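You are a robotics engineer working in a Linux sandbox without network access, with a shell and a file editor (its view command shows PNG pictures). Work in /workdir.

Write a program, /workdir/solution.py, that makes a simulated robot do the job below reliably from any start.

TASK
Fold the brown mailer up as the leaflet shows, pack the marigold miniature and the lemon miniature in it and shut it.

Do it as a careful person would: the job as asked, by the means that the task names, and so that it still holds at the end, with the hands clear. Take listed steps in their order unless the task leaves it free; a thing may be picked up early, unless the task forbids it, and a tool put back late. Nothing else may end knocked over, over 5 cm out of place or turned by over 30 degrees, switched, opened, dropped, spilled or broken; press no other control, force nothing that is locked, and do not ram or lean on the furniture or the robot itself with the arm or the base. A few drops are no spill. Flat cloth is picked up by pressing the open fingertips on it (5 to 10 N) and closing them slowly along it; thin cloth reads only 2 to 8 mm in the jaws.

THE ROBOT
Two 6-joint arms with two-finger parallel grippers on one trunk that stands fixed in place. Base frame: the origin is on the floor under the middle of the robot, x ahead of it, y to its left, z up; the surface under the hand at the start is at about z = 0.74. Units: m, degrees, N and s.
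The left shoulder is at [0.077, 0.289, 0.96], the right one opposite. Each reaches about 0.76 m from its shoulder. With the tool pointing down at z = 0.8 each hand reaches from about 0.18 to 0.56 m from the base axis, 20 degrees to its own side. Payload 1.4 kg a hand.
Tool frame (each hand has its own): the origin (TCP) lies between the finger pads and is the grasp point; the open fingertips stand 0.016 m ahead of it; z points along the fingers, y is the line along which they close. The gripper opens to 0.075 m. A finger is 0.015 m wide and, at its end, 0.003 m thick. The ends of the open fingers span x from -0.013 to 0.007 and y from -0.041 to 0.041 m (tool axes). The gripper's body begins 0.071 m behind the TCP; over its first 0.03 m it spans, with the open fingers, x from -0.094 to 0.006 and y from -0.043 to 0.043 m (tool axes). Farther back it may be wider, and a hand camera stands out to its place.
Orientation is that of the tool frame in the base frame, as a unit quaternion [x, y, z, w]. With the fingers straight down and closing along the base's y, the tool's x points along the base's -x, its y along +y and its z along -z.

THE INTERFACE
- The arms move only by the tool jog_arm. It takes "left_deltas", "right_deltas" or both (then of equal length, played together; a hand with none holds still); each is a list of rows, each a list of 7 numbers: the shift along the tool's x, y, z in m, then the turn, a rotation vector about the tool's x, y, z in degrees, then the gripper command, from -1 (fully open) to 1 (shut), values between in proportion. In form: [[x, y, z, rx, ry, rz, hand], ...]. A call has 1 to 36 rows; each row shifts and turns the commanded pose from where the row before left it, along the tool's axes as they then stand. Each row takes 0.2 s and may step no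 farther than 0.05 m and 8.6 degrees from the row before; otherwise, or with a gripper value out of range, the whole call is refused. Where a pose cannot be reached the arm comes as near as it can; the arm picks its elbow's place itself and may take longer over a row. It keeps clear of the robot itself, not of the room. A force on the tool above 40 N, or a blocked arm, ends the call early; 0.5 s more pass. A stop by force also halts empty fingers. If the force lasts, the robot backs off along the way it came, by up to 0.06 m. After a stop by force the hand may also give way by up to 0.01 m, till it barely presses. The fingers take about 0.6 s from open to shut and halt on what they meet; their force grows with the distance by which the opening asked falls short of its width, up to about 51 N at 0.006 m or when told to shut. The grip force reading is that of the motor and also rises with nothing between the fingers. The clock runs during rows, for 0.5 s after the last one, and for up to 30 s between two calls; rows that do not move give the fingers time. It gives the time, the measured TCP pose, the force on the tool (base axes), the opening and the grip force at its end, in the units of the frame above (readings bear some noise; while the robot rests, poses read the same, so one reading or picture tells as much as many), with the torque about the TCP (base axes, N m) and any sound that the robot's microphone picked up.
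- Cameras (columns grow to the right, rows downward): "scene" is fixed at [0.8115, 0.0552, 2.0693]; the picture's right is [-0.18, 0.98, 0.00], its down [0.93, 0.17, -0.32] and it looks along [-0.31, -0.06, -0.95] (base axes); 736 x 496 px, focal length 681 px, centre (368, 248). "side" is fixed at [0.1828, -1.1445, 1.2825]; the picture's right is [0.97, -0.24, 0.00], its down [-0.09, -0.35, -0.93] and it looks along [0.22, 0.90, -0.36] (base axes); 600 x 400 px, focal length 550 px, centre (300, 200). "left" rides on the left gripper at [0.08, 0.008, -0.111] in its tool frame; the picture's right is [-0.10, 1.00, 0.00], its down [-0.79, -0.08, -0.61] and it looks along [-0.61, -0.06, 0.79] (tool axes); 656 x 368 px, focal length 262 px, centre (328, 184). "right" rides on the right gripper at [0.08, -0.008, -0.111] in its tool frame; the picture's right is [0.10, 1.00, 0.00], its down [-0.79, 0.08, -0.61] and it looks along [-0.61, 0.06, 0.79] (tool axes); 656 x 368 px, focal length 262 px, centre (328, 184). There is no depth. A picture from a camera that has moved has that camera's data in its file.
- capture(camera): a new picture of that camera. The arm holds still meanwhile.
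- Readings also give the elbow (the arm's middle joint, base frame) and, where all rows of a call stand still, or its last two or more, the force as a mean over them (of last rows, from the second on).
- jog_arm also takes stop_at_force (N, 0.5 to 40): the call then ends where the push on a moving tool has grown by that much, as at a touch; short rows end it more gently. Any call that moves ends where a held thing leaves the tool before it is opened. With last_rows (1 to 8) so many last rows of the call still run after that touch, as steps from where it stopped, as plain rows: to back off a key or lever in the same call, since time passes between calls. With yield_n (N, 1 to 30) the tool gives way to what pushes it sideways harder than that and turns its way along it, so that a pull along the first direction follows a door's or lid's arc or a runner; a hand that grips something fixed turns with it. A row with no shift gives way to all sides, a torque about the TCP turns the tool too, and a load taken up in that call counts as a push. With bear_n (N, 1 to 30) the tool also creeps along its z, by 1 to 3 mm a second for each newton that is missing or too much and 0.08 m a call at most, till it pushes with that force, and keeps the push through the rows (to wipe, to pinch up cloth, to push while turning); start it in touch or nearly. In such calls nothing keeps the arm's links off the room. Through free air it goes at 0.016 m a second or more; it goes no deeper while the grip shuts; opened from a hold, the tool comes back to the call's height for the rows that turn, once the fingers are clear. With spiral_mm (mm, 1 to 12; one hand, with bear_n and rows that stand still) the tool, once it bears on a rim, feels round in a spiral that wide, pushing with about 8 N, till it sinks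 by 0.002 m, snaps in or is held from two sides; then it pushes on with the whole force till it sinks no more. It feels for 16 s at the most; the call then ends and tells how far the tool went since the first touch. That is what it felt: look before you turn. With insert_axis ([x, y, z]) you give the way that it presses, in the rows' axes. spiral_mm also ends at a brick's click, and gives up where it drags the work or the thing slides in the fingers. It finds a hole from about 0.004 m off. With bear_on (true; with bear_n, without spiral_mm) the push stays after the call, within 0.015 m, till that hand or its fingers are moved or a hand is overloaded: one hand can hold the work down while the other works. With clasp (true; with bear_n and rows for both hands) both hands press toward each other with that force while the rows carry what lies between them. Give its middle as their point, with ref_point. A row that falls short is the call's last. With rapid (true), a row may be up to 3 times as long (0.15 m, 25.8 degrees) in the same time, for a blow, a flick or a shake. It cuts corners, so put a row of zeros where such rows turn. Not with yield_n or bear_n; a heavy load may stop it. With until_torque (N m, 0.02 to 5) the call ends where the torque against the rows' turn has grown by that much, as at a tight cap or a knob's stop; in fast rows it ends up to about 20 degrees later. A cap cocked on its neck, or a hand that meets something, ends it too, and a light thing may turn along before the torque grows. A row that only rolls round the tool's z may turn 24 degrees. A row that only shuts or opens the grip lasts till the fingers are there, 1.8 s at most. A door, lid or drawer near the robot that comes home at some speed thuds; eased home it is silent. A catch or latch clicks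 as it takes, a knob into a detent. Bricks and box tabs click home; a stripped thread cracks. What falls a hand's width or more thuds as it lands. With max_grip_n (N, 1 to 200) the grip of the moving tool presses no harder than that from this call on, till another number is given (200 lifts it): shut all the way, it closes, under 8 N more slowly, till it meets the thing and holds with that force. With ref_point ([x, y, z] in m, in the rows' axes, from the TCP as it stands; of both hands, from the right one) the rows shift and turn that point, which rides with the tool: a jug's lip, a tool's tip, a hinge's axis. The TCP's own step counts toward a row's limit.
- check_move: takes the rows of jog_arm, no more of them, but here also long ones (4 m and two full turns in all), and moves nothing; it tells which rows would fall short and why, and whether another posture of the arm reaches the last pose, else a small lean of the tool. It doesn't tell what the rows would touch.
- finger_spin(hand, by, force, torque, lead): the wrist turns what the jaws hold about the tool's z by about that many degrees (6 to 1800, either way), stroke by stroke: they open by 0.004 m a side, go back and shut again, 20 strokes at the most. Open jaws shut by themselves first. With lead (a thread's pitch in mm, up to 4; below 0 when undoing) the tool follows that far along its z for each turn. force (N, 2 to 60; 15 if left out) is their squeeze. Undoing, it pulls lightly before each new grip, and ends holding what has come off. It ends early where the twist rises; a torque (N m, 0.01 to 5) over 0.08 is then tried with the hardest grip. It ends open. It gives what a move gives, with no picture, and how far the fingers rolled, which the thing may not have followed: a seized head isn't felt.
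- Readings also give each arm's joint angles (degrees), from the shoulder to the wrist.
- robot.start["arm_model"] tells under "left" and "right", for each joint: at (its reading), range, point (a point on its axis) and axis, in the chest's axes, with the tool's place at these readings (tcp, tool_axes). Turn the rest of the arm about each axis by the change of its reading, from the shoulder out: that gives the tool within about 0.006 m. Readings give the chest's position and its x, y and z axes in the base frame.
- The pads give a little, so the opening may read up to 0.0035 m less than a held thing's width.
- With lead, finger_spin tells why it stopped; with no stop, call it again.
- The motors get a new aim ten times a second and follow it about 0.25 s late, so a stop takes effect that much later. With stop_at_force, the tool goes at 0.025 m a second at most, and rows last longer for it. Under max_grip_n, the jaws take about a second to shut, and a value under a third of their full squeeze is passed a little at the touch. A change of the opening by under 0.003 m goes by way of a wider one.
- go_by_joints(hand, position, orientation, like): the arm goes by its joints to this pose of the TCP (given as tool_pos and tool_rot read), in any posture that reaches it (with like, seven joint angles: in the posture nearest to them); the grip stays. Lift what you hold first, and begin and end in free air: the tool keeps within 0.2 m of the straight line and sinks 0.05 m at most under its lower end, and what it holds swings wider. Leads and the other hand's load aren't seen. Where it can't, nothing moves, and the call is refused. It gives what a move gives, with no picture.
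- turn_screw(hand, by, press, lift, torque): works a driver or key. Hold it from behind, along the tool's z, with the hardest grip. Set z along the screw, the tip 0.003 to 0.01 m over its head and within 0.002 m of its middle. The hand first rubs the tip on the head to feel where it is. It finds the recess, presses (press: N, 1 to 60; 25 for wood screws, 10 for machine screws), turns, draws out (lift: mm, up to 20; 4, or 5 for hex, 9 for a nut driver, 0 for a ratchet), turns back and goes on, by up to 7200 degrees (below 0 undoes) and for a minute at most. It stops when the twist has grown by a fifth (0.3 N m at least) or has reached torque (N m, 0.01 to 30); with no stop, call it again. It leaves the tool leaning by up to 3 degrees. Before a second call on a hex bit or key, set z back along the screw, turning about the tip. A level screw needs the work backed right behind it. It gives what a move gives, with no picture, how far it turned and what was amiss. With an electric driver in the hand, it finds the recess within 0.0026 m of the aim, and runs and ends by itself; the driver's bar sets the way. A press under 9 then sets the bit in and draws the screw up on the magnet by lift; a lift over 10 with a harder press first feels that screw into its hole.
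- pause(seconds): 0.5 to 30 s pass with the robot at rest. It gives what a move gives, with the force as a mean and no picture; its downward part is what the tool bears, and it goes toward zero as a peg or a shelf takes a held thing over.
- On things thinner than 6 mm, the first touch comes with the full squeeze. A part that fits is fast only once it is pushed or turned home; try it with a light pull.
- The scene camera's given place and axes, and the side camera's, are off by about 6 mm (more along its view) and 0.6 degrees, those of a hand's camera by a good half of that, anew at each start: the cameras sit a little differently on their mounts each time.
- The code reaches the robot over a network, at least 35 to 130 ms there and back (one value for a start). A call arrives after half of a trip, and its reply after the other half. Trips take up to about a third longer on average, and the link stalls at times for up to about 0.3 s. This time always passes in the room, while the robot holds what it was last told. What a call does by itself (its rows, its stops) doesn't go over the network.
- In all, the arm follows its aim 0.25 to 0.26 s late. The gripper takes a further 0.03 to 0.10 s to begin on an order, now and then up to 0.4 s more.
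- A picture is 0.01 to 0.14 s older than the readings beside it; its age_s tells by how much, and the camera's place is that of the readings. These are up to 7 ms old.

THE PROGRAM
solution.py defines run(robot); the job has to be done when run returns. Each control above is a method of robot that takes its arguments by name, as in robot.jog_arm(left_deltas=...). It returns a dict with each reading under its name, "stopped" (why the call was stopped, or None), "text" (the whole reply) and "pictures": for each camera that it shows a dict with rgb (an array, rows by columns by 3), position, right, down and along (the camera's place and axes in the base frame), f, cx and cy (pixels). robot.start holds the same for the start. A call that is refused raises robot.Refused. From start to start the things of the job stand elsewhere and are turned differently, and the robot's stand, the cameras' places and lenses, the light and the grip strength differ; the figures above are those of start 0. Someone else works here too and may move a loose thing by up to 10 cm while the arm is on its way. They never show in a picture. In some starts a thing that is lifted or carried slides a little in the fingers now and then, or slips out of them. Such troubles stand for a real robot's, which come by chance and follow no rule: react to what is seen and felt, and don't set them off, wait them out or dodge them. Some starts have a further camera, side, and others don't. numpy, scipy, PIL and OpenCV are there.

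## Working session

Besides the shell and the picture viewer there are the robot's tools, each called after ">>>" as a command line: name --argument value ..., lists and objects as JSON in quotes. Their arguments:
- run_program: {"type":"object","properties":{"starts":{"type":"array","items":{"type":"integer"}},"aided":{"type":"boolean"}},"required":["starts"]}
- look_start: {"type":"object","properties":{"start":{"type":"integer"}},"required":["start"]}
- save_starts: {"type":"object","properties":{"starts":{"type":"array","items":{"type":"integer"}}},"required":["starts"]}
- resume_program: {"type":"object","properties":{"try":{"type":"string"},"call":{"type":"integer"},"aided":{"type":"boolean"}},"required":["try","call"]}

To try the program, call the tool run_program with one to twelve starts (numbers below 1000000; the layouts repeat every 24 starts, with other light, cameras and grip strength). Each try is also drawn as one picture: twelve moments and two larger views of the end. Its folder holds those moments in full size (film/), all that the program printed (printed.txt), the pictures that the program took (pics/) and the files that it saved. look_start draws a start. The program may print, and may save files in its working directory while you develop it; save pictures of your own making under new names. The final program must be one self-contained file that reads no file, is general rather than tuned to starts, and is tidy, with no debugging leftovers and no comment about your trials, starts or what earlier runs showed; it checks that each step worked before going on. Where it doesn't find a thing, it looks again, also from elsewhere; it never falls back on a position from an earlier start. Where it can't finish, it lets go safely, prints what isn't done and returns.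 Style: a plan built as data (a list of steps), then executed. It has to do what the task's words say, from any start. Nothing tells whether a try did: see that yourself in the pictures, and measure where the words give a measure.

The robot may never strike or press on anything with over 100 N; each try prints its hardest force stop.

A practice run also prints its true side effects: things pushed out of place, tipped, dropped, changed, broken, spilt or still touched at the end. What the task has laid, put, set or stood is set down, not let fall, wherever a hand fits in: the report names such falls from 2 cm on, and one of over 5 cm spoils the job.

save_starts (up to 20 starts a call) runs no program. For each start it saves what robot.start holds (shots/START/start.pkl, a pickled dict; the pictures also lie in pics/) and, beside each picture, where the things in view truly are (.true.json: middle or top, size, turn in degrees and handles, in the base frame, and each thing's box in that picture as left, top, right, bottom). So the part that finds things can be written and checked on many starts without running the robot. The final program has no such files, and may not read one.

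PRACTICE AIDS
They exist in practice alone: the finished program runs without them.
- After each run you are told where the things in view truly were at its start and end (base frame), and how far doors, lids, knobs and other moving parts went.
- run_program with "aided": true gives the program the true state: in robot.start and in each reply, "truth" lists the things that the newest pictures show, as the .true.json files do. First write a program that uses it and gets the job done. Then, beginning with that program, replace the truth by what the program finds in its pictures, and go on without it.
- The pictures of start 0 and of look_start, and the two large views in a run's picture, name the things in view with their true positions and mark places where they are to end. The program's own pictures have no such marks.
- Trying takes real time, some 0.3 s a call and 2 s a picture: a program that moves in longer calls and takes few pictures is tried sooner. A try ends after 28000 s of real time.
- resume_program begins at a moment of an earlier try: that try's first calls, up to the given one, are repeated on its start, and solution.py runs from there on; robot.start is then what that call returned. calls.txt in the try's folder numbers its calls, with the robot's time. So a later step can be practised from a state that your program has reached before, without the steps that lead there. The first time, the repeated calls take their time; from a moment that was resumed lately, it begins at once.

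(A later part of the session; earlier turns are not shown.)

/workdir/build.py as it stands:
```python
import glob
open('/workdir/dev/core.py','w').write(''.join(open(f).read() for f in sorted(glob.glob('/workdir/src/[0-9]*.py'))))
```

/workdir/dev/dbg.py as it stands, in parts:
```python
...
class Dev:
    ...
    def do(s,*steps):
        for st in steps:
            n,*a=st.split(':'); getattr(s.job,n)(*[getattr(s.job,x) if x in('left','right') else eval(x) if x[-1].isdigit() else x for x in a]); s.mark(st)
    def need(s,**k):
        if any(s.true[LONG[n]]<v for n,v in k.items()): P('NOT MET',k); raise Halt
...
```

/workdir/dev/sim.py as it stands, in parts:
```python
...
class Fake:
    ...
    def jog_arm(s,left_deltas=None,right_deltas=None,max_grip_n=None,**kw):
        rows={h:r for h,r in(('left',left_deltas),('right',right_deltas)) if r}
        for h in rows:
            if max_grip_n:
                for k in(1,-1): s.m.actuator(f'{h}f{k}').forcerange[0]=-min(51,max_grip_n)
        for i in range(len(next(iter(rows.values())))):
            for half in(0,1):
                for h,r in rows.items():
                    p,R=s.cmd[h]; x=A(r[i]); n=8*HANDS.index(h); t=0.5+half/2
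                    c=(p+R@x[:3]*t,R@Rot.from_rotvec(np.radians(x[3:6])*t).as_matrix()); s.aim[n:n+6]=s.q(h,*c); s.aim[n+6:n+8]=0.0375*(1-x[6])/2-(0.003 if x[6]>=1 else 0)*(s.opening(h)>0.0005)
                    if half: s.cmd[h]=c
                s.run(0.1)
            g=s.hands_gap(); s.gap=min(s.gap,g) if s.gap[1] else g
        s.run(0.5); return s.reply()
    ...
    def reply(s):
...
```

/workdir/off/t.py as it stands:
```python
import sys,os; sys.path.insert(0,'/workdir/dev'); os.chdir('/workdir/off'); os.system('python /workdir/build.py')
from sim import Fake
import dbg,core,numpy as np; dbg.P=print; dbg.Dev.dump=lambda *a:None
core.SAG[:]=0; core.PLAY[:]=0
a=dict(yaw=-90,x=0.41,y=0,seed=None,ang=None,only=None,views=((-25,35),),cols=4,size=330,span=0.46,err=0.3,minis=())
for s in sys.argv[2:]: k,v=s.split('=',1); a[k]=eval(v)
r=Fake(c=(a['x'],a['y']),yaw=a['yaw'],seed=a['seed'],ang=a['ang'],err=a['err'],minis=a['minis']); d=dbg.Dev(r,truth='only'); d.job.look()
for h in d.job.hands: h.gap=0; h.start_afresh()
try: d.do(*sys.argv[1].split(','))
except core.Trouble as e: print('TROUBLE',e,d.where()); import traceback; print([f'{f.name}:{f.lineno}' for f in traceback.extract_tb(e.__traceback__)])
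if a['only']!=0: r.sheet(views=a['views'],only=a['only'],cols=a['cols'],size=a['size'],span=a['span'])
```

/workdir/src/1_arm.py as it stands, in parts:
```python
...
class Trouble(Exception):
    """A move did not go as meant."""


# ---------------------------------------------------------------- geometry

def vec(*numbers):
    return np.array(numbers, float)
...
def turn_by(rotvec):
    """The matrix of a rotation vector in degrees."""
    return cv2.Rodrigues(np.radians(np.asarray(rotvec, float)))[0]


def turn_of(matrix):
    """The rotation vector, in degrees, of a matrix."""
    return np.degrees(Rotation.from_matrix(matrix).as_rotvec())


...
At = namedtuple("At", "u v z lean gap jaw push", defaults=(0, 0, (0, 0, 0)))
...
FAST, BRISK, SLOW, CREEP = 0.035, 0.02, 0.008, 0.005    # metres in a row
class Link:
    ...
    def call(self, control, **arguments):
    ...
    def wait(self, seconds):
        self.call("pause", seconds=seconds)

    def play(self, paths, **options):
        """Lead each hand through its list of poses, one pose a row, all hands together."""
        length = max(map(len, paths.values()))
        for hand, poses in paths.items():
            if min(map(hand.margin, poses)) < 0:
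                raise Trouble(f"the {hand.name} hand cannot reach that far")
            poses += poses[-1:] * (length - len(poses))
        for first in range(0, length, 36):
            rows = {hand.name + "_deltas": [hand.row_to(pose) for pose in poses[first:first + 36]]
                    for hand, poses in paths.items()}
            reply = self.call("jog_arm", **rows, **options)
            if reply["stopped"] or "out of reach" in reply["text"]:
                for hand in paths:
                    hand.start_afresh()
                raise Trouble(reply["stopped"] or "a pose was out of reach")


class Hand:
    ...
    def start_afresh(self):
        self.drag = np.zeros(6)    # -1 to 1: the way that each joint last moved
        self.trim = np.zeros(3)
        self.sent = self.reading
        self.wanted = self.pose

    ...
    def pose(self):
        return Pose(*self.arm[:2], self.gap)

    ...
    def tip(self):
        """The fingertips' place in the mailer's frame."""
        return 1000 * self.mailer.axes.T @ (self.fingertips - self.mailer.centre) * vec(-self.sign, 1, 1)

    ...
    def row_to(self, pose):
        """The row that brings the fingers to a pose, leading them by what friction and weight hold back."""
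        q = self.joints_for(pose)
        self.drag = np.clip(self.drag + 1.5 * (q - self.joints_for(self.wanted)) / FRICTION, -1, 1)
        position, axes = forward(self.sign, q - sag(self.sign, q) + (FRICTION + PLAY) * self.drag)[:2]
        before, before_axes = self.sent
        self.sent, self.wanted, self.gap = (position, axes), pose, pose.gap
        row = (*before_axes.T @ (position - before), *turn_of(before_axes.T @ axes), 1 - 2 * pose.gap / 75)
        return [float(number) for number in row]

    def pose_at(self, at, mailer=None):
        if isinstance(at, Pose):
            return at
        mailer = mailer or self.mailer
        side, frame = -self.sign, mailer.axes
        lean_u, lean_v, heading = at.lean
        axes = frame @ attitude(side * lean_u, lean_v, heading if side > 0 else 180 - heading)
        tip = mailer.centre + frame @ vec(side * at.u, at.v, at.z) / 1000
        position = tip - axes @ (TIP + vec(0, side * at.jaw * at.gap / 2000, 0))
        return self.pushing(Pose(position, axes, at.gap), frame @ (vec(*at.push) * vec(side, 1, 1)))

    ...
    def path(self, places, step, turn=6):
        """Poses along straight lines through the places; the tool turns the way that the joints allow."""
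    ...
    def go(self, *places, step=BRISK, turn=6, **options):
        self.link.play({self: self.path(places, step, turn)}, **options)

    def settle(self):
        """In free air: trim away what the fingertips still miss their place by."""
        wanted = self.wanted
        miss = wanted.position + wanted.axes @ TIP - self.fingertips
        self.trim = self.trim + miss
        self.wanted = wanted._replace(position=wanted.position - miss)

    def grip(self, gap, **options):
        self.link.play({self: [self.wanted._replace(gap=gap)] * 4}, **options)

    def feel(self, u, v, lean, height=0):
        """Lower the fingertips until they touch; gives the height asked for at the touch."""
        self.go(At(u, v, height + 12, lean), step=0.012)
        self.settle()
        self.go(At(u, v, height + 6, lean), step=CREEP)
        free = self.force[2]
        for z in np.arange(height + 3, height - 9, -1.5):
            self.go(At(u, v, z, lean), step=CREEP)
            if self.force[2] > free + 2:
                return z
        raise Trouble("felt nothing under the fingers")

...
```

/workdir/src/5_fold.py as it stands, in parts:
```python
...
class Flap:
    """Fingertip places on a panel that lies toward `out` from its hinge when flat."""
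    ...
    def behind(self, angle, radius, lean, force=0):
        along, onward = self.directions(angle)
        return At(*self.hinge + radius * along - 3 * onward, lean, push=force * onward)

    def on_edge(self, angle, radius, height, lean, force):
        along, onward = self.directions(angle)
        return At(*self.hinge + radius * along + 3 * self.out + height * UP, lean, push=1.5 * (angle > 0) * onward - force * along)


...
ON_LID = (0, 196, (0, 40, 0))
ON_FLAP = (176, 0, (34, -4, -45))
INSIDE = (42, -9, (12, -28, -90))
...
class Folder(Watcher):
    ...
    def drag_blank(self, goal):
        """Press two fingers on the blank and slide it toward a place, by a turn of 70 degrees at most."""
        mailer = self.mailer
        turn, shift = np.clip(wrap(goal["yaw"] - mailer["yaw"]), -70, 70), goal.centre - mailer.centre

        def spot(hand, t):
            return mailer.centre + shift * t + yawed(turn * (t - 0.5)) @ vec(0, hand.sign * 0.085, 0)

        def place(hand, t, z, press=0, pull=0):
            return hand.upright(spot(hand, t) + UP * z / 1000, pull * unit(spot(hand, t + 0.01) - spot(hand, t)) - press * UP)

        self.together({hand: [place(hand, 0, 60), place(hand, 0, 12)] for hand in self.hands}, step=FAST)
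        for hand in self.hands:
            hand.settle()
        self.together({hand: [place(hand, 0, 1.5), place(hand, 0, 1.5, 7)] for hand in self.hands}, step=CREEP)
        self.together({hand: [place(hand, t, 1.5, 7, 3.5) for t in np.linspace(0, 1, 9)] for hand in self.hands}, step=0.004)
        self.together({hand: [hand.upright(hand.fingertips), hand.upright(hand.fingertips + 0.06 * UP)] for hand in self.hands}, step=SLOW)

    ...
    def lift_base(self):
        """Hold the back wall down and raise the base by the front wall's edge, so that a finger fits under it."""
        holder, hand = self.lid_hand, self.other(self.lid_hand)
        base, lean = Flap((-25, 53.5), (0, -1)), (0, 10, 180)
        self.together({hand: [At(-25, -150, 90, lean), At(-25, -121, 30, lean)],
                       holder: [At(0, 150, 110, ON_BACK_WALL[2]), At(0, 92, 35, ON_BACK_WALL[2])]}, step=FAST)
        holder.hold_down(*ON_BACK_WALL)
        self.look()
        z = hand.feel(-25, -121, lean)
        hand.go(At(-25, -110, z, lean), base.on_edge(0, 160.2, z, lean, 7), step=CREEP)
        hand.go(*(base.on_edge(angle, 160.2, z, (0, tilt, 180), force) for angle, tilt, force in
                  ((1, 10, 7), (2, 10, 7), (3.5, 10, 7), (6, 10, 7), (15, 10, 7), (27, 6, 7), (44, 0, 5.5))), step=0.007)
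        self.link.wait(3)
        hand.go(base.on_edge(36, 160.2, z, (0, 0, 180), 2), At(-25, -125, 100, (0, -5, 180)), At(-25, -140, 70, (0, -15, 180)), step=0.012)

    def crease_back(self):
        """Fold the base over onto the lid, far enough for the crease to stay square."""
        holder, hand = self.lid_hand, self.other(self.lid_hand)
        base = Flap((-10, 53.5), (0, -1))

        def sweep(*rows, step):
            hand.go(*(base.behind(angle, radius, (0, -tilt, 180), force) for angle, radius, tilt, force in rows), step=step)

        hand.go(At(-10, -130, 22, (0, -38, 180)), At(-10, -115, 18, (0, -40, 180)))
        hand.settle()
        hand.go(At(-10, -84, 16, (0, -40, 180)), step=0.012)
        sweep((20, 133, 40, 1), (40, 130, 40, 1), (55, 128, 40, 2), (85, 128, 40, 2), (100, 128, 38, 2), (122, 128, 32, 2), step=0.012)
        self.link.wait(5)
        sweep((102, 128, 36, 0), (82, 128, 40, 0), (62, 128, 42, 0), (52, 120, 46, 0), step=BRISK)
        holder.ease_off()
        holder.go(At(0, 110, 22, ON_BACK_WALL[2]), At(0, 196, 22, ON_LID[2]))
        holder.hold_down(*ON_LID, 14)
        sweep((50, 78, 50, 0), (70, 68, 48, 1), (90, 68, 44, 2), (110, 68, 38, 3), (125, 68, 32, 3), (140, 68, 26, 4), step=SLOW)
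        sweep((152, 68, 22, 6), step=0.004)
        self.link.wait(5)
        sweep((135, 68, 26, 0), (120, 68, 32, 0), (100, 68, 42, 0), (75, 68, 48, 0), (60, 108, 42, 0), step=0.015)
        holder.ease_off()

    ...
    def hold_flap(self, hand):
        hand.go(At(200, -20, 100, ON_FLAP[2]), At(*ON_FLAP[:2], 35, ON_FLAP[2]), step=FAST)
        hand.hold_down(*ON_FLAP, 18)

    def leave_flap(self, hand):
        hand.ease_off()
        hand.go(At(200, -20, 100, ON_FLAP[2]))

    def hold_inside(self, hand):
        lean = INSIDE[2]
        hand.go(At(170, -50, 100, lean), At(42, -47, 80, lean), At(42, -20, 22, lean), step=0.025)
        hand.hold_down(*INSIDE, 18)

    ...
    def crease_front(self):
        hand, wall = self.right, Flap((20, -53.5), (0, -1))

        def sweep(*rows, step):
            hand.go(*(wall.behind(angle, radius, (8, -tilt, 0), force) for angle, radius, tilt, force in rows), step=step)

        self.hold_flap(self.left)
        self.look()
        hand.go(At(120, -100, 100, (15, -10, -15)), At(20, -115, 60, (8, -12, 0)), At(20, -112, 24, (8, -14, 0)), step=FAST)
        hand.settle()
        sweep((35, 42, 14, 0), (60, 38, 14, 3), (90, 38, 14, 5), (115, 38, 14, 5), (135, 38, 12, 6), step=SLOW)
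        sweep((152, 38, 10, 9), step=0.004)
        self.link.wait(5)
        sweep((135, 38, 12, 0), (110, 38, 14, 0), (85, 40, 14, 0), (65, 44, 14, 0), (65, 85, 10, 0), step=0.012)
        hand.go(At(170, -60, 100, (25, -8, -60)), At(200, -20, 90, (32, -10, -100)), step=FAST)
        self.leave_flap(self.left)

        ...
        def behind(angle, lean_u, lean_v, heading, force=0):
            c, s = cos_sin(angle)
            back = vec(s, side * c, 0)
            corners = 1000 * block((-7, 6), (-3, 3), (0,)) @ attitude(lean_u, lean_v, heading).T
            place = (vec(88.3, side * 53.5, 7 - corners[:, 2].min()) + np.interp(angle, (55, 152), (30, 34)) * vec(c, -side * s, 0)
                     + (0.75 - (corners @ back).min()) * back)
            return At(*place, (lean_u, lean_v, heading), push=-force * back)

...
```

```bash
cd /workdir; python - <<'EOF'
p='src/1_arm.py'; s=open(p).read()
a=s.index('    def feel(self'); 
s=s[:a]+'''    def feel(self, u, v, lean, gap=0):
        """Lower the fingertips till they stand on something; gives their height then."""
        self.go(At(u, v, 12, lean, gap), step=0.012)
        self.settle()
        for z in (-2.5, -5.5, -8.5):
            self.go(At(u, v, z, lean, gap), step=0.004)
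            if self.tip[2] > z + 1.3:
                return self.tip[2]
        raise Trouble("felt nothing under the fingers")

    def hold_down(self, u, v, lean, gap=0, force=17):
        self.feel(u, v, lean, gap)
        self.held = At(*self.tip, lean, gap)
        self.go(self.held._replace(push=(0, 0, -force)), step=CREEP)

    def ease_off(self):
        self.go(self.held, self.held._replace(z=self.held.z + 12), step=SLOW)
'''
open(p,'w').write(s)
p='src/5_fold.py'; s=open(p).read()
s=s.replace("ON_FLAP = (176, 0, (34, -4, -45))","ON_FLAP = (166, 0, (30, 0, 0), 75)")
s=s.replace("holder.hold_down(*ON_LID, 14)","holder.hold_down(*ON_LID, force=14)")
s=s.replace("z = hand.feel(-25, -121, lean)","z = hand.feel(-25, -121, lean) - 1.5")
s=s.replace("place(hand, t, 1.5, 7, 3.5)","place(hand, t, 1.5, 7, 3)")
s=s.replace('''        hand.go(At(200, -20, 100, ON_FLAP[2]), At(*ON_FLAP[:2], 35, ON_FLAP[2]), step=FAST)
        hand.hold_down(*ON_FLAP, 18)''','''        hand.go(At(200, -20, 100, *ON_FLAP[2:]), At(*ON_FLAP[:2], 35, *ON_FLAP[2:]), step=FAST)
        hand.hold_down(*ON_FLAP, force=20)''')
s=s.replace("hand.go(At(200, -20, 100, ON_FLAP[2]))","hand.go(At(200, -20, 100, *ON_FLAP[2:]), At(200, -30, 100, (25, -10, -60)))")
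s=s.replace("hand.hold_down(*INSIDE, 18)","hand.hold_down(*INSIDE)")
s=s.replace('''sweep((35, 42, 14, 0), (60, 38, 14, 3), (90, 38, 14, 5), (115, 38, 14, 5), (135, 38, 12, 6), step=SLOW)
        sweep((152, 38, 10, 9), step=0.004)''','''sweep((35, 42, 14, 0), (60, 40, 14, 3), (90, 40, 14, 4), (115, 40, 14, 4), (135, 40, 12, 5), step=SLOW)
        sweep((150, 40, 10, 7), step=0.004)''')
s+='''
    def nudge_back(self, hand):
        """The back wall stays where it is pushed within some degrees: push it upright by the wing."""
        lean = (48, -6, -88)
        hand.go(At(200, 20, 90, (40, -4, -100)), At(185, 112, 95, lean), At(104, 112, 95, lean), step=0.025)
        hand.settle()
        hand.go(At(104, 42, 100, lean), step=0.01)
        hand.go(At(104, 75, 100, lean), At(190, 75, 95, lean), At(200, -10, 90, (35, -10, -100)))

    def nudge_front(self, hand):
        lean = (32, -18, 205)
        hand.go(At(170, -50, 70, lean), At(125, -90, 50, lean), At(72, -88, 38, lean), step=0.025)
        hand.go(At(72, -52, 38, lean), step=SLOW)
        hand.go(At(72, -80, 40, lean), At(130, -85, 60, lean), At(190, -30, 90, (30, -10, -100)))

    def lift_side(self, hand):
        """Raise the side flap by its edge, so that a finger fits under it."""
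        flap, lean = Flap((90.8, 0), (1, 0)), (-10, 0, -90)
        hand.go(At(230, 0, 80, (10, 0, -90)), At(217, 0, 30, lean), step=0.03)
        z = hand.feel(217, 0, lean) - 1.5
        hand.go(At(206, 0, z, lean), flap.on_edge(0, 111.7, z, lean, 7), step=CREEP)
        hand.go(*(flap.on_edge(angle, 111.7, z, (tilt, 0, -90), force) for angle, tilt, force in
                  ((1.5, -10, 7), (3, -10, 7), (5, -10, 6), (9, -10, 5), (20, -10, 4), (35, -5, 3.5), (47, 0, 3))), step=0.006)
        self.link.wait(3)
        hand.go(flap.on_edge(42, 111.7, z, (0, 0, -90), 1), At(215, 0, 80, (10, 0, -90)), At(230, 0, 50, (25, 0, -90)), step=0.012)

    def raise_side(self, hand):
        flap = Flap((90.8, -8), (1, 0))
        hand.go(At(220, -8, 18, (40, 0, -90)))
        hand.settle()
        hand.go(At(176, -8, 13, (40, 0, -90)), *(flap.behind(angle, radius, (*lean, -90), force) for angle, radius, lean, force in
                ((25, 78, (40, 0), 1), (45, 75, (40, -5), 1), (70, 74, (40, -12), 2), (92, 74, (38, -18), 2))), step=0.01)
        self.link.wait(3)
        hand.go(flap.behind(65, 76, (42, -12, -90)), At(165, -8, 50, (48, -8, -90)), step=0.015)

    def roll_side(self, hand):
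        """Roll the inner wall over the ears and squeeze it home."""
        def outer_jaw(u, z, lean_u, lean_v=-26, gap=44, force=0):
            return At(u, -10, z, (lean_u, lean_v, -90), gap, -1, (-force, 0, 0))

        hand.go(outer_jaw(175, 36, 50, -8))
        hand.settle()
        hand.go(outer_jaw(128, 33, 50, -12), outer_jaw(108, 36, 44, -20, force=2), outer_jaw(94, 38, 34, force=3), step=SLOW)
        hand.go(outer_jaw(93, 38, 18, force=3), outer_jaw(93, 34, 4, force=2), step=0.006, turn=3)
        hand.go(outer_jaw(93, 28, 0, gap=30), outer_jaw(93, 24, 0, gap=16), step=0.003)
        hand.go(At(88, -10, 22, (0, -26, -90), 16))
        hand.grip(0)
        hand.grip(30)
        hand.go(At(88, -40, 85, (0, -26, -90), 30), At(170, -40, 110, (20, -15, -90), 30))
'''
open(p,'w').write(s)
p='src/1_arm.py'; s=open(p).read()
s=s.replace('''            reply = self.call("jog_arm", **rows, **options)
            if reply["stopped"] or "out of reach" in reply["text"]:
                for hand in paths:
                    hand.start_afresh()
                raise Trouble(reply["stopped"] or "a pose was out of reach")''','''            reply = self.call("jog_arm", **rows, **options)
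            if reply["stopped"] or "out of reach" in reply["text"]:
                for hand in paths:
                    hand.start_afresh()
                if "held thing" in (reply["stopped"] or ""):
                    raise Slip(reply["stopped"])
                raise Trouble(reply["stopped"] or "a pose was out of reach")''')
s=s.replace('''    """A move did not go as meant."""
''','''    """A move did not go as meant."""


class Slip(Trouble):
    """What the jaws were closing on has left them."""
''')
open(p,'w').write(s)
EOF
python off/t.py crease_front "ang={'B':75,'F':50}" only=0 | cut -c1-190 | tail -12; python off/t.py hold_inside:left,raise_side:right,roll_side:right "ang={'B':88,'F':88,'rfe':88,'rbe':88,'ro':8,'rt':15}" "only=range(4,16)" "views=((-88,8),)" span=0.34 | cut -c1-190
```

```text
[2 6s] feel<hold_down:  l(166 -0 12.0) F(2 -0 4) o75.0   | gap120 lim(44, 'l')
[3 7s] feel<hold_down:  l(166 -0 4.3) F(5 -11 25) o74.7  l.f:li=21 | gap120 lim(43, 'l')
[4 8s] hold_down<hold_flap:  l(166 0 4.3) F(-0 7 16) o75.0  l.f:li=21 | gap120 lim(43, 'l')
[5 13s] crease_front: B=69 r(20 -112 24.1) F(1 1 4)  l.f:li=6 | gap83 lim(17, 'r')
[6 16s] crease_front: F=130 r(20 -32 29.1) F(4 -10 5)  l.f:li=6 r.f:F=6 | gap66 lim(59, 'r')
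[7 17s] crease_front: F=146 box(-1 2 0 t0) r(20 -25 21.9) F(4 -11 8)  r.f:F=8 l.f:li=5 | gap66 lim(59, 'r')
[8 22s] crease_front wait: B=63 box(-1 3 1 t0)  r.f:F=8 l.f:li=6 | gap9  lim(999,)
[9 25s] crease_front: F=85 box(-1 3 1 t0) r(19 -92 75.7) F(-0 2 -4)  r.f:F=7 l.f:li=6 | gap66 lim(53, 'r')
[10 29s] crease_front: B=59 box(-1 3 1 t0) r(200 -20 89.8) F(-1 -6 2)  l.f:li=6 | gap96 lim(53, 'r')
[11 31s] ease_off<leave_flap:  box(-1 3 1 t0) l(165 0 16.4) F(-0 1 -4) o75.0  l.f:li=6 | gap120 lim(43, 'l')
[12 34s] leave_flap<crease_front:  box(-1 3 1 t0) l(200 -30 100.1) F(-0 7 -1)   | gap120 lim(36, 'l')
== [12] crease_front (0.413 0.000 -89) F=84 B=58 rfe=-2 rbe=-2  real 7s
[1 4s] hold_inside: F=88 B=86 rfe=88 rbe=88 ro=8 rt=15 l(42 -20 22.0) F(2 -5 4)   | gap120 lim(15, 'l', -9, 3, 103, 73, 90, -9)
[2 5s] feel<hold_down:  l(42 -9 11.8) F(2 -5 4)   | gap120 lim(54, 'l')
[3 7s] feel<hold_down:  l(42 -9 4.6) F(9 -12 31)  l.f:base=36 | gap120 lim(55, 'l')
[4 9s] hold_down<hold_inside:  l(42 -9 4.7) F(-3 6 11)  l.f:base=36 | gap120 lim(55, 'l')
== [4] hold_inside:left (0.411 -0.001 -90) F=87 B=85 rfe=88 rbe=88 ro=6 rt=15  real 1s
[5 12s] raise_side: B=84 r(220 -8 18.2) F(0 -6 3)  l.f:base=14 | gap120 lim(17, 'r')
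[6 16s] raise_side: ro=65 rt=54 ri=16 box(-4 1 0 t0) r(87 -9 78.1) F(2 5 0)  l.f:base=20 r.f:ri=15 | gap115 lim(47, 'r')
[7 19s] raise_side wait:  box(-4 1 1 t0)  l.f:base=21 r.f:ri=3 | gap9  lim(999,)
[8 21s] raise_side: ro=26 rt=27 ri=4 box(-4 1 1 t0) r(165 -7 49.8) F(-3 -6 3)  l.f:base=22 r.f:ri=3 | gap114 lim(40, 'r')
== [8] raise_side:right (0.411 0.004 -89) F=87 B=82 rfe=88 rbe=88 ro=26 rt=27 ri=4  real 3s
[9 22s] roll_side: ro=36 box(-4 1 1 t0) r(162 -10 52.1) F(2 5 -2) o43.4  l.f:base=22 r.f:ri=1 | gap120 lim(38, 'r')
[10 25s] roll_side: rbe=92 ro=91 rt=59 ri=16 box(-5 1 1 t0) r(69 -12 56.0) F(2 2 -0) o44.1  l.f:base=23 r.f:ri=3 r.f:ro=3 | gap78 lim(38, 'r')
[11 27s] roll_side: rt=76 ri=40 box(-6 1 2 t0) r(65 -11 37.9) F(6 -5 5) o43.9  l.f:base=26 r.f:ri=3 r.f:ro=4 | gap57 lim(43, 'r')
[12 30s] roll_side: rbe=88 ro=88 rt=81 ri=83 box(-6 1 2 t0) r(79 -10 25.5) F(-3 -1 2) o16.2  l.f:base=24 r.f:ri=3 r.f:ro=8 | gap43 lim(60, 'r')
[13 30s] roll_side:  box(-6 1 2 t0) r(79 -8 24.3) F(-4 1 2) o16.1  l.f:base=21 r.f:ri=3 r.f:ro=2 | gap50 lim(59, 'r')
[14 32s] grip<roll_side: rt=85 ri=95 box(-6 1 2 t0) r(85 -9 23.0) F(0 -0 1) o5.6  l.f:base=23 r.f:ri=44 r.f:ro=45 | gap52 lim(59, 'r')
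[15 33s] grip<roll_side: rt=79 ri=81 box(-6 1 2 t0) r(83 -8 23.3) F(-1 0 1) o30.0  l.f:base=24 r.f:ro=26 r.f:ri=25 | gap52 lim(59, 'r')
[16 35s] roll_side:  box(-6 1 2 t0) r(169 -40 110.6) F(-3 6 -2) o30.0  l.f:base=24 r.f:ri=2 | gap53 lim(53, 'r')
== [16] roll_side:right (0.411 0.006 -88) F=86 B=82 rfe=89 rbe=88 ro=88 rt=77 ri=78  real 6s
```

View /workdir/v/a.jpg

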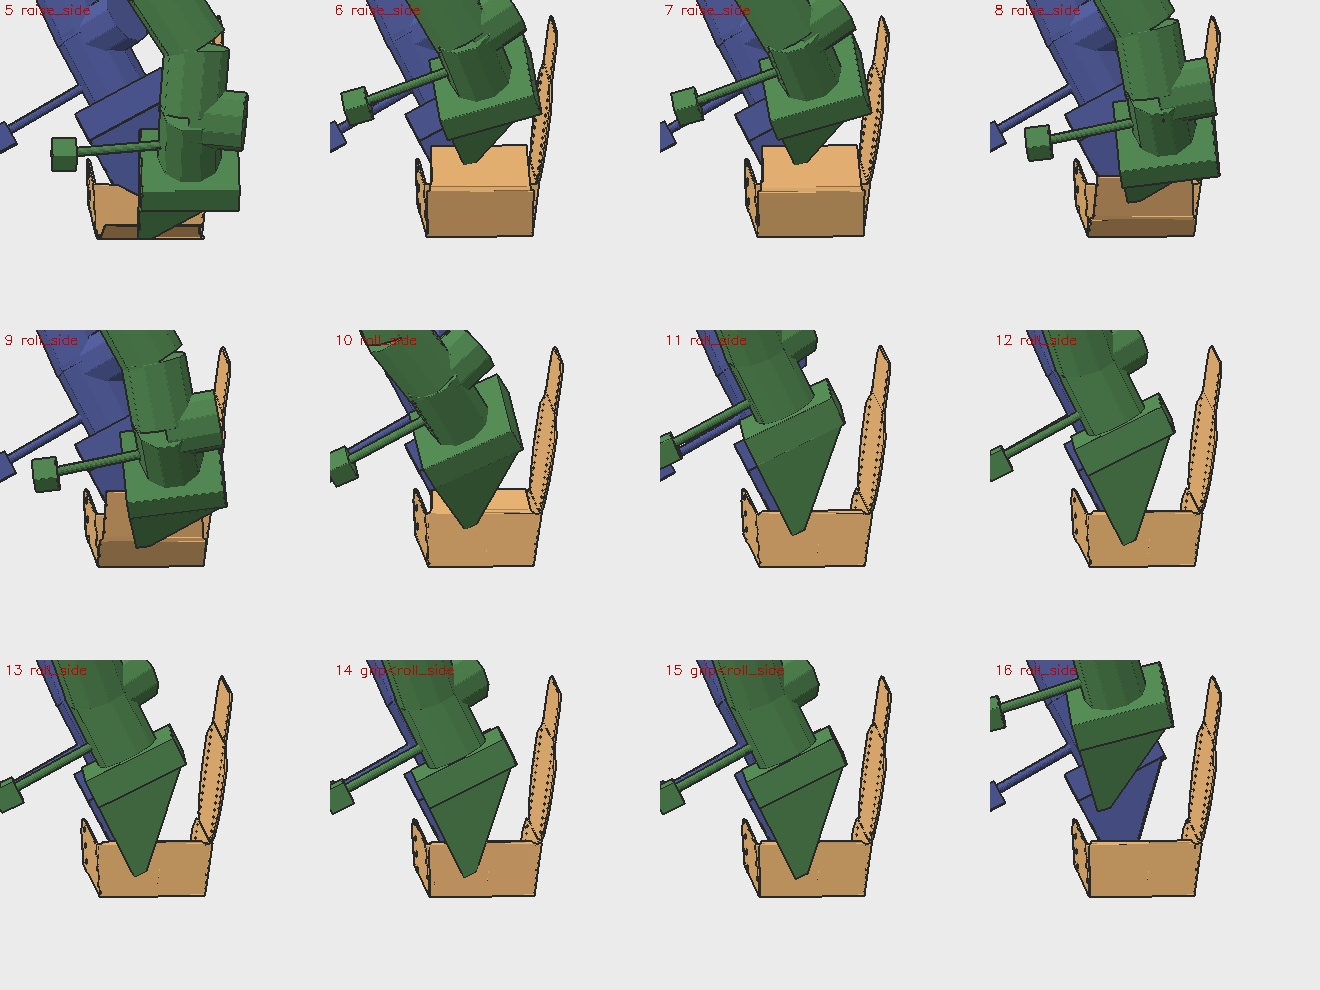

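```bash
cd /workdir; sed -i 's/for z in (-2.5, -5.5, -8.5):/for z in (1, -1.5, -4, -6.5):/' src/1_arm.py; python build.py; cat > solution.py <<'EOF'
import sys; sys.path.insert(0,'/workdir/dev')
from dbg import *
@guard
def run(robot):
    d=Dev(robot,truth='only')
    d.do('calibrate_all','lay_sideways','lift_base'); d.need(B=10); d.do('crease_back'); d.need(B=70); d.do('stand_up','crease_front'); d.need(F=75)
    d.do('fold_ears:right','fold_ears:left')
EOF
```

```text
(no output)
```

>>> run_program --starts '[4,0,12,2]' --aided true

```text
start 4: the program ran to its end; ended at 62 s after 35 calls; force stops 0; side effects: none; picture: runs/055_start4/film.png
truly, at the start (base frame, m): brown mailer middle [0.454, 0.009, 0.741], turned -48.0 degrees; marigold miniature middle [0.494, 0.405, 0.748], turned 73.0 degrees; brown mailer inside top [0.457, 0.012, 0.742], turned -48.0 degrees; lemon miniature middle [0.462, -0.319, 0.748], turned -31.0 degrees; brown mailer front wall middle [0.394, -0.045, 0.741], turned to 0.0 degrees (shut 90.0, open 0.0); brown mailer left front ear middle [0.32, 0.038, 0.741], turned to -0.0 degrees (shut 90.0, open 0.0); brown mailer right front ear middle [0.47, -0.127, 0.741], turned to -0.0 degrees (shut 90.0, open 0.0); brown mailer left inner wall middle [0.335, 0.139, 0.741], turned to 0.0 degrees (shut 90.0, open 0.0); brown mailer left wall top middle [0.354, 0.118, 0.741], turned to 0.0 degrees (shut 90.0, open 0.0); brown mailer left outer wall middle [0.374, 0.096, 0.741], turned to -0.0 degrees (shut 90.0, open 0.0); brown mailer left back ear middle [0.437, 0.145, 0.741], turned to 0.0 degrees (shut 90.0, open 0.0); brown mailer right outer wall middle [0.533, -0.078, 0.741], turned to -0.0 degrees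 (shut 90.0, open 0.0); brown mailer right wall top middle [0.553, -0.1, 0.741], turned to 0.0 degrees (shut 90.0, open 0.0); brown mailer right inner wall middle [0.572, -0.121, 0.741], turned to 0.0 degrees (shut 90.0, open 0.0); brown mailer back wall middle [0.513, 0.063, 0.741], turned to -0.0 degrees (shut 90.0, open 0.0); brown mailer left lid wing middle [0.504, 0.193, 0.741], turned to 0.0 degrees (shut 90.0, open 0.0)
truly, at the end (base frame, m): brown mailer middle [0.454, 0.009, 0.741], turned -48.0 degrees; marigold miniature middle [0.494, 0.405, 0.748], turned 73.0 degrees; brown mailer inside top [0.457, 0.012, 0.742], turned -48.0 degrees; lemon miniature middle [0.462, -0.319, 0.748], turned -31.0 degrees; brown mailer front wall middle [0.394, -0.045, 0.741], turned to 0.0 degrees (shut 90.0, open 0.0); brown mailer right front ear middle [0.47, -0.127, 0.741], turned to -0.0 degrees (shut 90.0, open 0.0); brown mailer left front ear middle [0.32, 0.038, 0.741], turned to -0.0 degrees (shut 90.0, open 0.0); brown mailer right outer wall middle [0.533, -0.078, 0.741], turned to -0.0 degrees (shut 90.0, open 0.0); brown mailer right wall top middle [0.553, -0.1, 0.741], turned to 0.0 degrees (shut 90.0, open 0.0); brown mailer right inner wall middle [0.572, -0.121, 0.741], turned to 0.0 degrees (shut 90.0, open 0.0); brown mailer left outer wall middle [0.374, 0.096, 0.741], turned to -0.0 degrees (shut 90.0, open 0.0); brown mailer right back ear middle [0.587, -0.021, 0.741], turned to 0.0 degrees (shut 90.0, open 0.0); brown mailer left wall top middle [0.354, 0.118, 0.741], turned to 0.0 degrees (shut 90.0, open 0.0); brown mailer back wall middle [0.513, 0.063, 0.741], turned to -0.0 degrees (shut 90.0, open 0.0); brown mailer left inner wall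 middle [0.335, 0.139, 0.741], turned to 0.0 degrees (shut 90.0, open 0.0); brown mailer left back ear middle [0.437, 0.145, 0.741], turned to 0.0 degrees (shut 90.0, open 0.0)
truly, parts that move: brown mailer front wall turns from 90 (shut) to 0 (open) degrees: 0 at the start, 0 to 0 on the way, 0 at the end; brown mailer left front ear turns from 90 (shut) to 0 (open) degrees: -0 at the start, -0 to -0 on the way, -0 at the end; brown mailer right front ear turns from 90 (shut) to 0 (open) degrees: -0 at the start, -0 to -0 on the way, -0 at the end; brown mailer left inner wall turns from 90 (shut) to 0 (open) degrees: 0 at the start, 0 to 0 on the way, 0 at the end; brown mailer left wall top turns from 90 (shut) to 0 (open) degrees: 0 at the start, 0 to 0 on the way, 0 at the end; brown mailer left outer wall turns from 90 (shut) to 0 (open) degrees: -0 at the start, -0 to -0 on the way, -0 at the end; brown mailer left back ear turns from 90 (shut) to 0 (open) degrees: 0 at the start, 0 to 0 on the way, 0 at the end; brown mailer right outer wall turns from 90 (shut) to 0 (open) degrees: -0 at the start, -0 to -0 on the way, -0 at the end

start 0: the program ran to its end; ended at 71 s after 39 calls; force stops 0; side effects: none; picture: runs/055_start0/film.png
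truly, at the start (base frame, m): brown mailer middle [0.407, 0.022, 0.741], turned -76.0 degrees; marigold miniature middle [0.483, 0.322, 0.748], turned -43.0 degrees; brown mailer inside top [0.411, 0.023, 0.742], turned -76.0 degrees; lemon miniature middle [0.482, -0.346, 0.748], turned 129.0 degrees; brown mailer left front ear middle [0.304, 0.111, 0.741], turned to -0.0 degrees (shut 90.0, open 0.0); brown mailer left outer wall middle [0.379, 0.136, 0.741], turned to -0.0 degrees (shut 90.0, open 0.0); brown mailer left wall top middle [0.372, 0.165, 0.741], turned to 0.0 degrees (shut 90.0, open 0.0); brown mailer left inner wall middle [0.365, 0.193, 0.741], turned to 0.0 degrees (shut 90.0, open 0.0); brown mailer front wall middle [0.329, 0.002, 0.741], turned to 0.0 degrees (shut 90.0, open 0.0); brown mailer left back ear middle [0.457, 0.149, 0.741], turned to 0.0 degrees (shut 90.0, open 0.0); brown mailer back wall middle [0.485, 0.041, 0.741], turned to -0.0 degrees (shut 90.0, open 0.0); brown mailer right front ear middle [0.358, -0.106, 0.741], turned to -0.0 degrees (shut 90.0, open 0.0); brown mailer left lid wing middle [0.539, 0.16, 0.741], turned to 0.0 degrees (shut 90.0, open 0.0); brown mailer right outer wall middle [0.436, -0.093, 0.741], turned to -0.0 degrees (shut 90.0, open 0.0); brown mailer lid middle [0.562, 0.061, 0.741], turned to -0.0 degrees (shut 90.0, open 0.0); brown mailer right wall top middle [0.443, -0.121, 0.741], turned to 0.0 degrees (shut 90.0, open 0.0)
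truly, at the end (base frame, m): brown mailer middle [0.407, 0.022, 0.741], turned -76.0 degrees; marigold miniature middle [0.483, 0.322, 0.748], turned -43.0 degrees; brown mailer inside top [0.411, 0.023, 0.742], turned -76.0 degrees; lemon miniature middle [0.482, -0.346, 0.748], turned 129.0 degrees; brown mailer front wall middle [0.329, 0.002, 0.741], turned to 0.0 degrees (shut 90.0, open 0.0); brown mailer right outer wall middle [0.436, -0.093, 0.741], turned to -0.0 degrees (shut 90.0, open 0.0); brown mailer back wall middle [0.485, 0.041, 0.741], turned to -0.0 degrees (shut 90.0, open 0.0); brown mailer right front ear middle [0.358, -0.106, 0.741], turned to -0.0 degrees (shut 90.0, open 0.0); brown mailer right wall top middle [0.443, -0.121, 0.741], turned to 0.0 degrees (shut 90.0, open 0.0); brown mailer left outer wall middle [0.379, 0.136, 0.741], turned to -0.0 degrees (shut 90.0, open 0.0); brown mailer right back ear middle [0.511, -0.067, 0.741], turned to 0.0 degrees (shut 90.0, open 0.0); brown mailer left front ear middle [0.304, 0.111, 0.741], turned to -0.0 degrees (shut 90.0, open 0.0); brown mailer right inner wall middle [0.45, -0.149, 0.741], turned to 0.0 degrees (shut 90.0, open 0.0); brown mailer left back ear middle [0.457, 0.149, 0.741], turned to 0.0 degrees (shut 90.0, open 0.0); brown mailer left wall top middle [0.372, 0.165, 0.741], turned to 0.0 degrees (shut 90.0, open 0.0); brown mailer lid middle [0.562, 0.061, 0.741], turned to -0.0 degrees (shut 90.0, open 0.0)
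truly, parts that move: brown mailer left front ear turns from 90 (shut) to 0 (open) degrees: -0 at the start, -0 to -0 on the way, -0 at the end; brown mailer left outer wall turns from 90 (shut) to 0 (open) degrees: -0 at the start, -0 to -0 on the way, -0 at the end; brown mailer left wall top turns from 90 (shut) to 0 (open) degrees: 0 at the start, 0 to 0 on the way, 0 at the end; brown mailer left inner wall turns from 90 (shut) to 0 (open) degrees: 0 at the start, 0 to 0 on the way, 0 at the end; brown mailer front wall turns from 90 (shut) to 0 (open) degrees: 0 at the start, 0 to 0 on the way, 0 at the end; brown mailer left back ear turns from 90 (shut) to 0 (open) degrees: 0 at the start, 0 to 0 on the way, 0 at the end; brown mailer back wall turns from 90 (shut) to 0 (open) degrees: -0 at the start, -0 to -0 on the way, -0 at the end; brown mailer right front ear turns from 90 (shut) to 0 (open) degrees: -0 at the start, -0 to -0 on the way, -0 at the end

start 12: the program ran to its end; ended at 33 s after 20 calls; force stops 0; side effects: none; picture: runs/055_start12/film.png
truly, at the start (base frame, m): brown mailer middle [0.456, -0.025, 0.741], turned -99.0 degrees; marigold miniature middle [0.505, 0.298, 0.748], turned 61.0 degrees; brown mailer inside top [0.46, -0.026, 0.742], turned -99.0 degrees; lemon miniature middle [0.582, -0.346, 0.748], turned -21.0 degrees; brown mailer left front ear middle [0.396, 0.098, 0.741], turned to -0.0 degrees (shut 90.0, open 0.0); brown mailer front wall middle [0.377, -0.012, 0.741], turned to 0.0 degrees (shut 90.0, open 0.0); brown mailer left outer wall middle [0.475, 0.091, 0.741], turned to -0.0 degrees (shut 90.0, open 0.0); brown mailer left wall top middle [0.48, 0.12, 0.741], turned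 to 0.0 degrees (shut 90.0, open 0.0); brown mailer left inner wall middle [0.484, 0.149, 0.741], turned to 0.0 degrees (shut 90.0, open 0.0); brown mailer left back ear middle [0.552, 0.073, 0.741], turned to 0.0 degrees (shut 90.0, open 0.0); brown mailer right front ear middle [0.36, -0.123, 0.741], turned to -0.0 degrees (shut 90.0, open 0.0); brown mailer back wall middle [0.535, -0.038, 0.741], turned to -0.0 degrees (shut 90.0, open 0.0); brown mailer right outer wall middle [0.437, -0.141, 0.741], turned to -0.0 degrees (shut 90.0, open 0.0); brown mailer right wall top middle [0.432, -0.17, 0.741], turned to 0.0 degrees (shut 90.0, open 0.0); brown mailer right inner wall middle [0.428, -0.199, 0.741], turned to 0.0 degrees (shut 90.0, open 0.0); brown mailer left lid wing middle [0.632, 0.05, 0.741], turned to 0.0 degrees (shut 90.0, open 0.0)
truly, at the end (base frame, m): brown mailer middle [0.456, -0.025, 0.741], turned -99.0 degrees; marigold miniature middle [0.505, 0.298, 0.748], turned 61.0 degrees; brown mailer inside top [0.46, -0.026, 0.742], turned -99.0 degrees; lemon miniature middle [0.582, -0.346, 0.748], turned -21.0 degrees; brown mailer front wall middle [0.377, -0.012, 0.741], turned to 0.0 degrees (shut 90.0, open 0.0); brown mailer left front ear middle [0.396, 0.098, 0.741], turned to -0.0 degrees (shut 90.0, open 0.0); brown mailer right front ear middle [0.36, -0.123, 0.741], turned to -0.0 degrees (shut 90.0, open 0.0); brown mailer left outer wall middle [0.475, 0.091, 0.741], turned to -0.0 degrees (shut 90.0, open 0.0); brown mailer back wall middle [0.535, -0.038, 0.741], turned to -0.0 degrees (shut 90.0, open 0.0); brown mailer right outer wall middle [0.437, -0.141, 0.741], turned to -0.0 degrees (shut 90.0, open 0.0); brown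 mailer left wall top middle [0.48, 0.12, 0.741], turned to 0.0 degrees (shut 90.0, open 0.0); brown mailer right wall top middle [0.432, -0.17, 0.741], turned to 0.0 degrees (shut 90.0, open 0.0); brown mailer left back ear middle [0.552, 0.073, 0.741], turned to 0.0 degrees (shut 90.0, open 0.0); brown mailer right back ear middle [0.516, -0.148, 0.741], turned to 0.0 degrees (shut 90.0, open 0.0); brown mailer left inner wall middle [0.484, 0.149, 0.741], turned to 0.0 degrees (shut 90.0, open 0.0); brown mailer right inner wall middle [0.428, -0.199, 0.741], turned to 0.0 degrees (shut 90.0, open 0.0)
truly, parts that move: brown mailer left front ear turns from 90 (shut) to 0 (open) degrees: -0 at the start, -0 to -0 on the way, -0 at the end; brown mailer front wall turns from 90 (shut) to 0 (open) degrees: 0 at the start, 0 to 0 on the way, 0 at the end; brown mailer left outer wall turns from 90 (shut) to 0 (open) degrees: -0 at the start, -0 to -0 on the way, -0 at the end; brown mailer left wall top turns from 90 (shut) to 0 (open) degrees: 0 at the start, 0 to 0 on the way, 0 at the end; brown mailer left inner wall turns from 90 (shut) to 0 (open) degrees: 0 at the start, 0 to 0 on the way, 0 at the end; brown mailer left back ear turns from 90 (shut) to 0 (open) degrees: 0 at the start, 0 to 0 on the way, 0 at the end; brown mailer right front ear turns from 90 (shut) to 0 (open) degrees: -0 at the start, -0 to -0 on the way, -0 at the end; brown mailer back wall turns from 90 (shut) to 0 (open) degrees: -0 at the start, -0 to -0 on the way, -0 at the end

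start 2: the program ran to its end; ended at 32 s after 20 calls; force stops 0; side effects: none; picture: runs/055_start2/film.png
truly, at the start (base frame, m): brown mailer middle [0.476, 0.084, 0.741], turned -109.0 degrees; marigold miniature middle [0.52, 0.394, 0.748], turned 122.0 degrees; brown mailer inside top [0.48, 0.083, 0.742], turned -109.0 degrees; lemon miniature middle [0.527, -0.284, 0.748], turned -139.0 degrees; brown mailer front wall middle [0.401, 0.11, 0.741], turned to 0.0 degrees (shut 90.0, open 0.0); brown mailer left front ear middle [0.438, 0.215, 0.741], turned to -0.0 degrees (shut 90.0, open 0.0); brown mailer right front ear middle [0.366, 0.004, 0.741], turned to -0.0 degrees (shut 90.0, open 0.0); brown mailer left outer wall middle [0.515, 0.196, 0.741], turned to -0.0 degrees (shut 90.0, open 0.0); brown mailer left wall top middle [0.524, 0.223, 0.741], turned to 0.0 degrees (shut 90.0, open 0.0); brown mailer right outer wall middle [0.438, -0.028, 0.741], turned to -0.0 degrees (shut 90.0, open 0.0); brown mailer left inner wall middle [0.533, 0.251, 0.741], turned to 0.0 degrees (shut 90.0, open 0.0); brown mailer right wall top middle [0.429, -0.055, 0.741], turned to 0.0 degrees (shut 90.0, open 0.0); brown mailer right inner wall middle [0.419, -0.083, 0.741], turned to 0.0 degrees (shut 90.0, open 0.0); brown mailer back wall middle [0.553, 0.058, 0.741], turned to -0.0 degrees (shut 90.0, open 0.0); brown mailer left back ear middle [0.587, 0.164, 0.741], turned to 0.0 degrees (shut 90.0, open 0.0); brown mailer right back ear middle [0.515, -0.047, 0.741], turned to 0.0 degrees (shut 90.0, open 0.0)
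truly, at the end (base frame, m): brown mailer middle [0.476, 0.084, 0.741], turned -109.0 degrees; marigold miniature middle [0.52, 0.394, 0.748], turned 122.0 degrees; brown mailer inside top [0.48, 0.083, 0.742], turned -109.0 degrees; lemon miniature middle [0.527, -0.284, 0.748], turned -139.0 degrees; brown mailer right outer wall middle [0.438, -0.028, 0.741], turned to -0.0 degrees (shut 90.0, open 0.0); brown mailer right front ear middle [0.366, 0.004, 0.741], turned to -0.0 degrees (shut 90.0, open 0.0); brown mailer right wall top middle [0.429, -0.055, 0.741], turned to 0.0 degrees (shut 90.0, open 0.0); brown mailer right inner wall middle [0.419, -0.083, 0.741], turned to 0.0 degrees (shut 90.0, open 0.0); brown mailer right back ear middle [0.515, -0.047, 0.741], turned to 0.0 degrees (shut 90.0, open 0.0); brown mailer front wall middle [0.401, 0.11, 0.741], turned to 0.0 degrees (shut 90.0, open 0.0); brown mailer back wall middle [0.553, 0.058, 0.741], turned to -0.0 degrees (shut 90.0, open 0.0); brown mailer right lid wing middle [0.596, -0.065, 0.741], turned to 0.0 degrees (shut 90.0, open 0.0); brown mailer lid middle [0.628, 0.032, 0.741], turned to -0.0 degrees (shut 90.0, open 0.0); brown mailer left front ear middle [0.438, 0.215, 0.741], turned to -0.0 degrees (shut 90.0, open 0.0); brown mailer left outer wall middle [0.515, 0.196, 0.741], turned to -0.0 degrees (shut 90.0, open 0.0); brown mailer left back ear middle [0.587, 0.164, 0.741], turned to 0.0 degrees (shut 90.0, open 0.0)
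truly, parts that move: brown mailer front wall turns from 90 (shut) to 0 (open) degrees: 0 at the start, 0 to 0 on the way, 0 at the end; brown mailer left front ear turns from 90 (shut) to 0 (open) degrees: -0 at the start, -0 to -0 on the way, -0 at the end; brown mailer right front ear turns from 90 (shut) to 0 (open) degrees: -0 at the start, -0 to -0 on the way, -0 at the end; brown mailer left outer wall turns from 90 (shut) to 0 (open) degrees: -0 at the start, -0 to -0 on the way, -0 at the end; brown mailer left wall top turns from 90 (shut) to 0 (open) degrees: 0 at the start, 0 to 0 on the way, 0 at the end; brown mailer right outer wall turns from 90 (shut) to 0 (open) degrees: -0 at the start, -0 to -0 on the way, -0 at the end; brown mailer left inner wall turns from 90 (shut) to 0 (open) degrees: 0 at the start, 0 to 0 on the way, 0 at the end; brown mailer right wall top turns from 90 (shut) to 0 (open) degrees: 0 at the start, 0 to 0 on the way, 0 at the end
```

```bash
cd /workdir; for d in runs/055_*; do echo "### $d"; grep -E '^==|STOP|>>|TROUBLE|NOT MET|gauge|^ left|^ right' $d/out.txt | cut -c1-170; done
```

```text
### runs/055_start0
TROUBLE row 1 steps farther than a row can; nothing moved
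### runs/055_start12
TROUBLE row 1 steps farther than a row can; nothing moved
### runs/055_start2
TROUBLE row 1 steps farther than a row can; nothing moved
### runs/055_start4
TROUBLE row 1 steps farther than a row can; nothing moved
```

```bash
cd /workdir; python - <<'EOF'
p='src/1_arm.py'; s=open(p).read()
old=s[s.index("        before, before_axes = self.sent\n"):s.index("    def pose_at(")]
new='''        before, before_axes = self.sent
        shift, turn = before_axes.T @ (position - before), turn_of(before_axes.T @ axes)
        share = 1 / max(1, np.linalg.norm(shift) / 0.048, np.linalg.norm(turn) / 8.3)
        self.sent = before + before_axes @ shift * share, before_axes @ turn_by(turn * share)
        self.wanted, self.gap = pose, pose.gap
        return [float(number) for number in (*shift * share, *turn * share, 1 - 2 * pose.gap / 75)]

'''
s=s.replace(old,new); open(p,'w').write(s)
p='dev/sim.py'; s=open(p).read()
s=s.replace("        for h in rows:\n            if max_grip_n:","        assert all(np.linalg.norm(x[:3])<=.05 and np.linalg.norm(x[3:6])<=8.6 and abs(x[6])<=1 for r in rows.values() for x in r)\n        for h in rows:\n            if max_grip_n:")
open(p,'w').write(s)
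EOF
python off/t.py fold_ears:right,fold_ears:left "ang={'B':85,'F':88}" only=0 | grep -E '==|TROU' | cut -c1-190
```

```text
== [20] fold_ears:right (0.411 -0.002 -90) F=78 B=80 rfe=90 rbe=90  real 7s
== [40] fold_ears:left (0.412 -0.001 -90) F=77 B=73 lfe=88 lbe=89 rfe=90 rbe=90  real 13s
```

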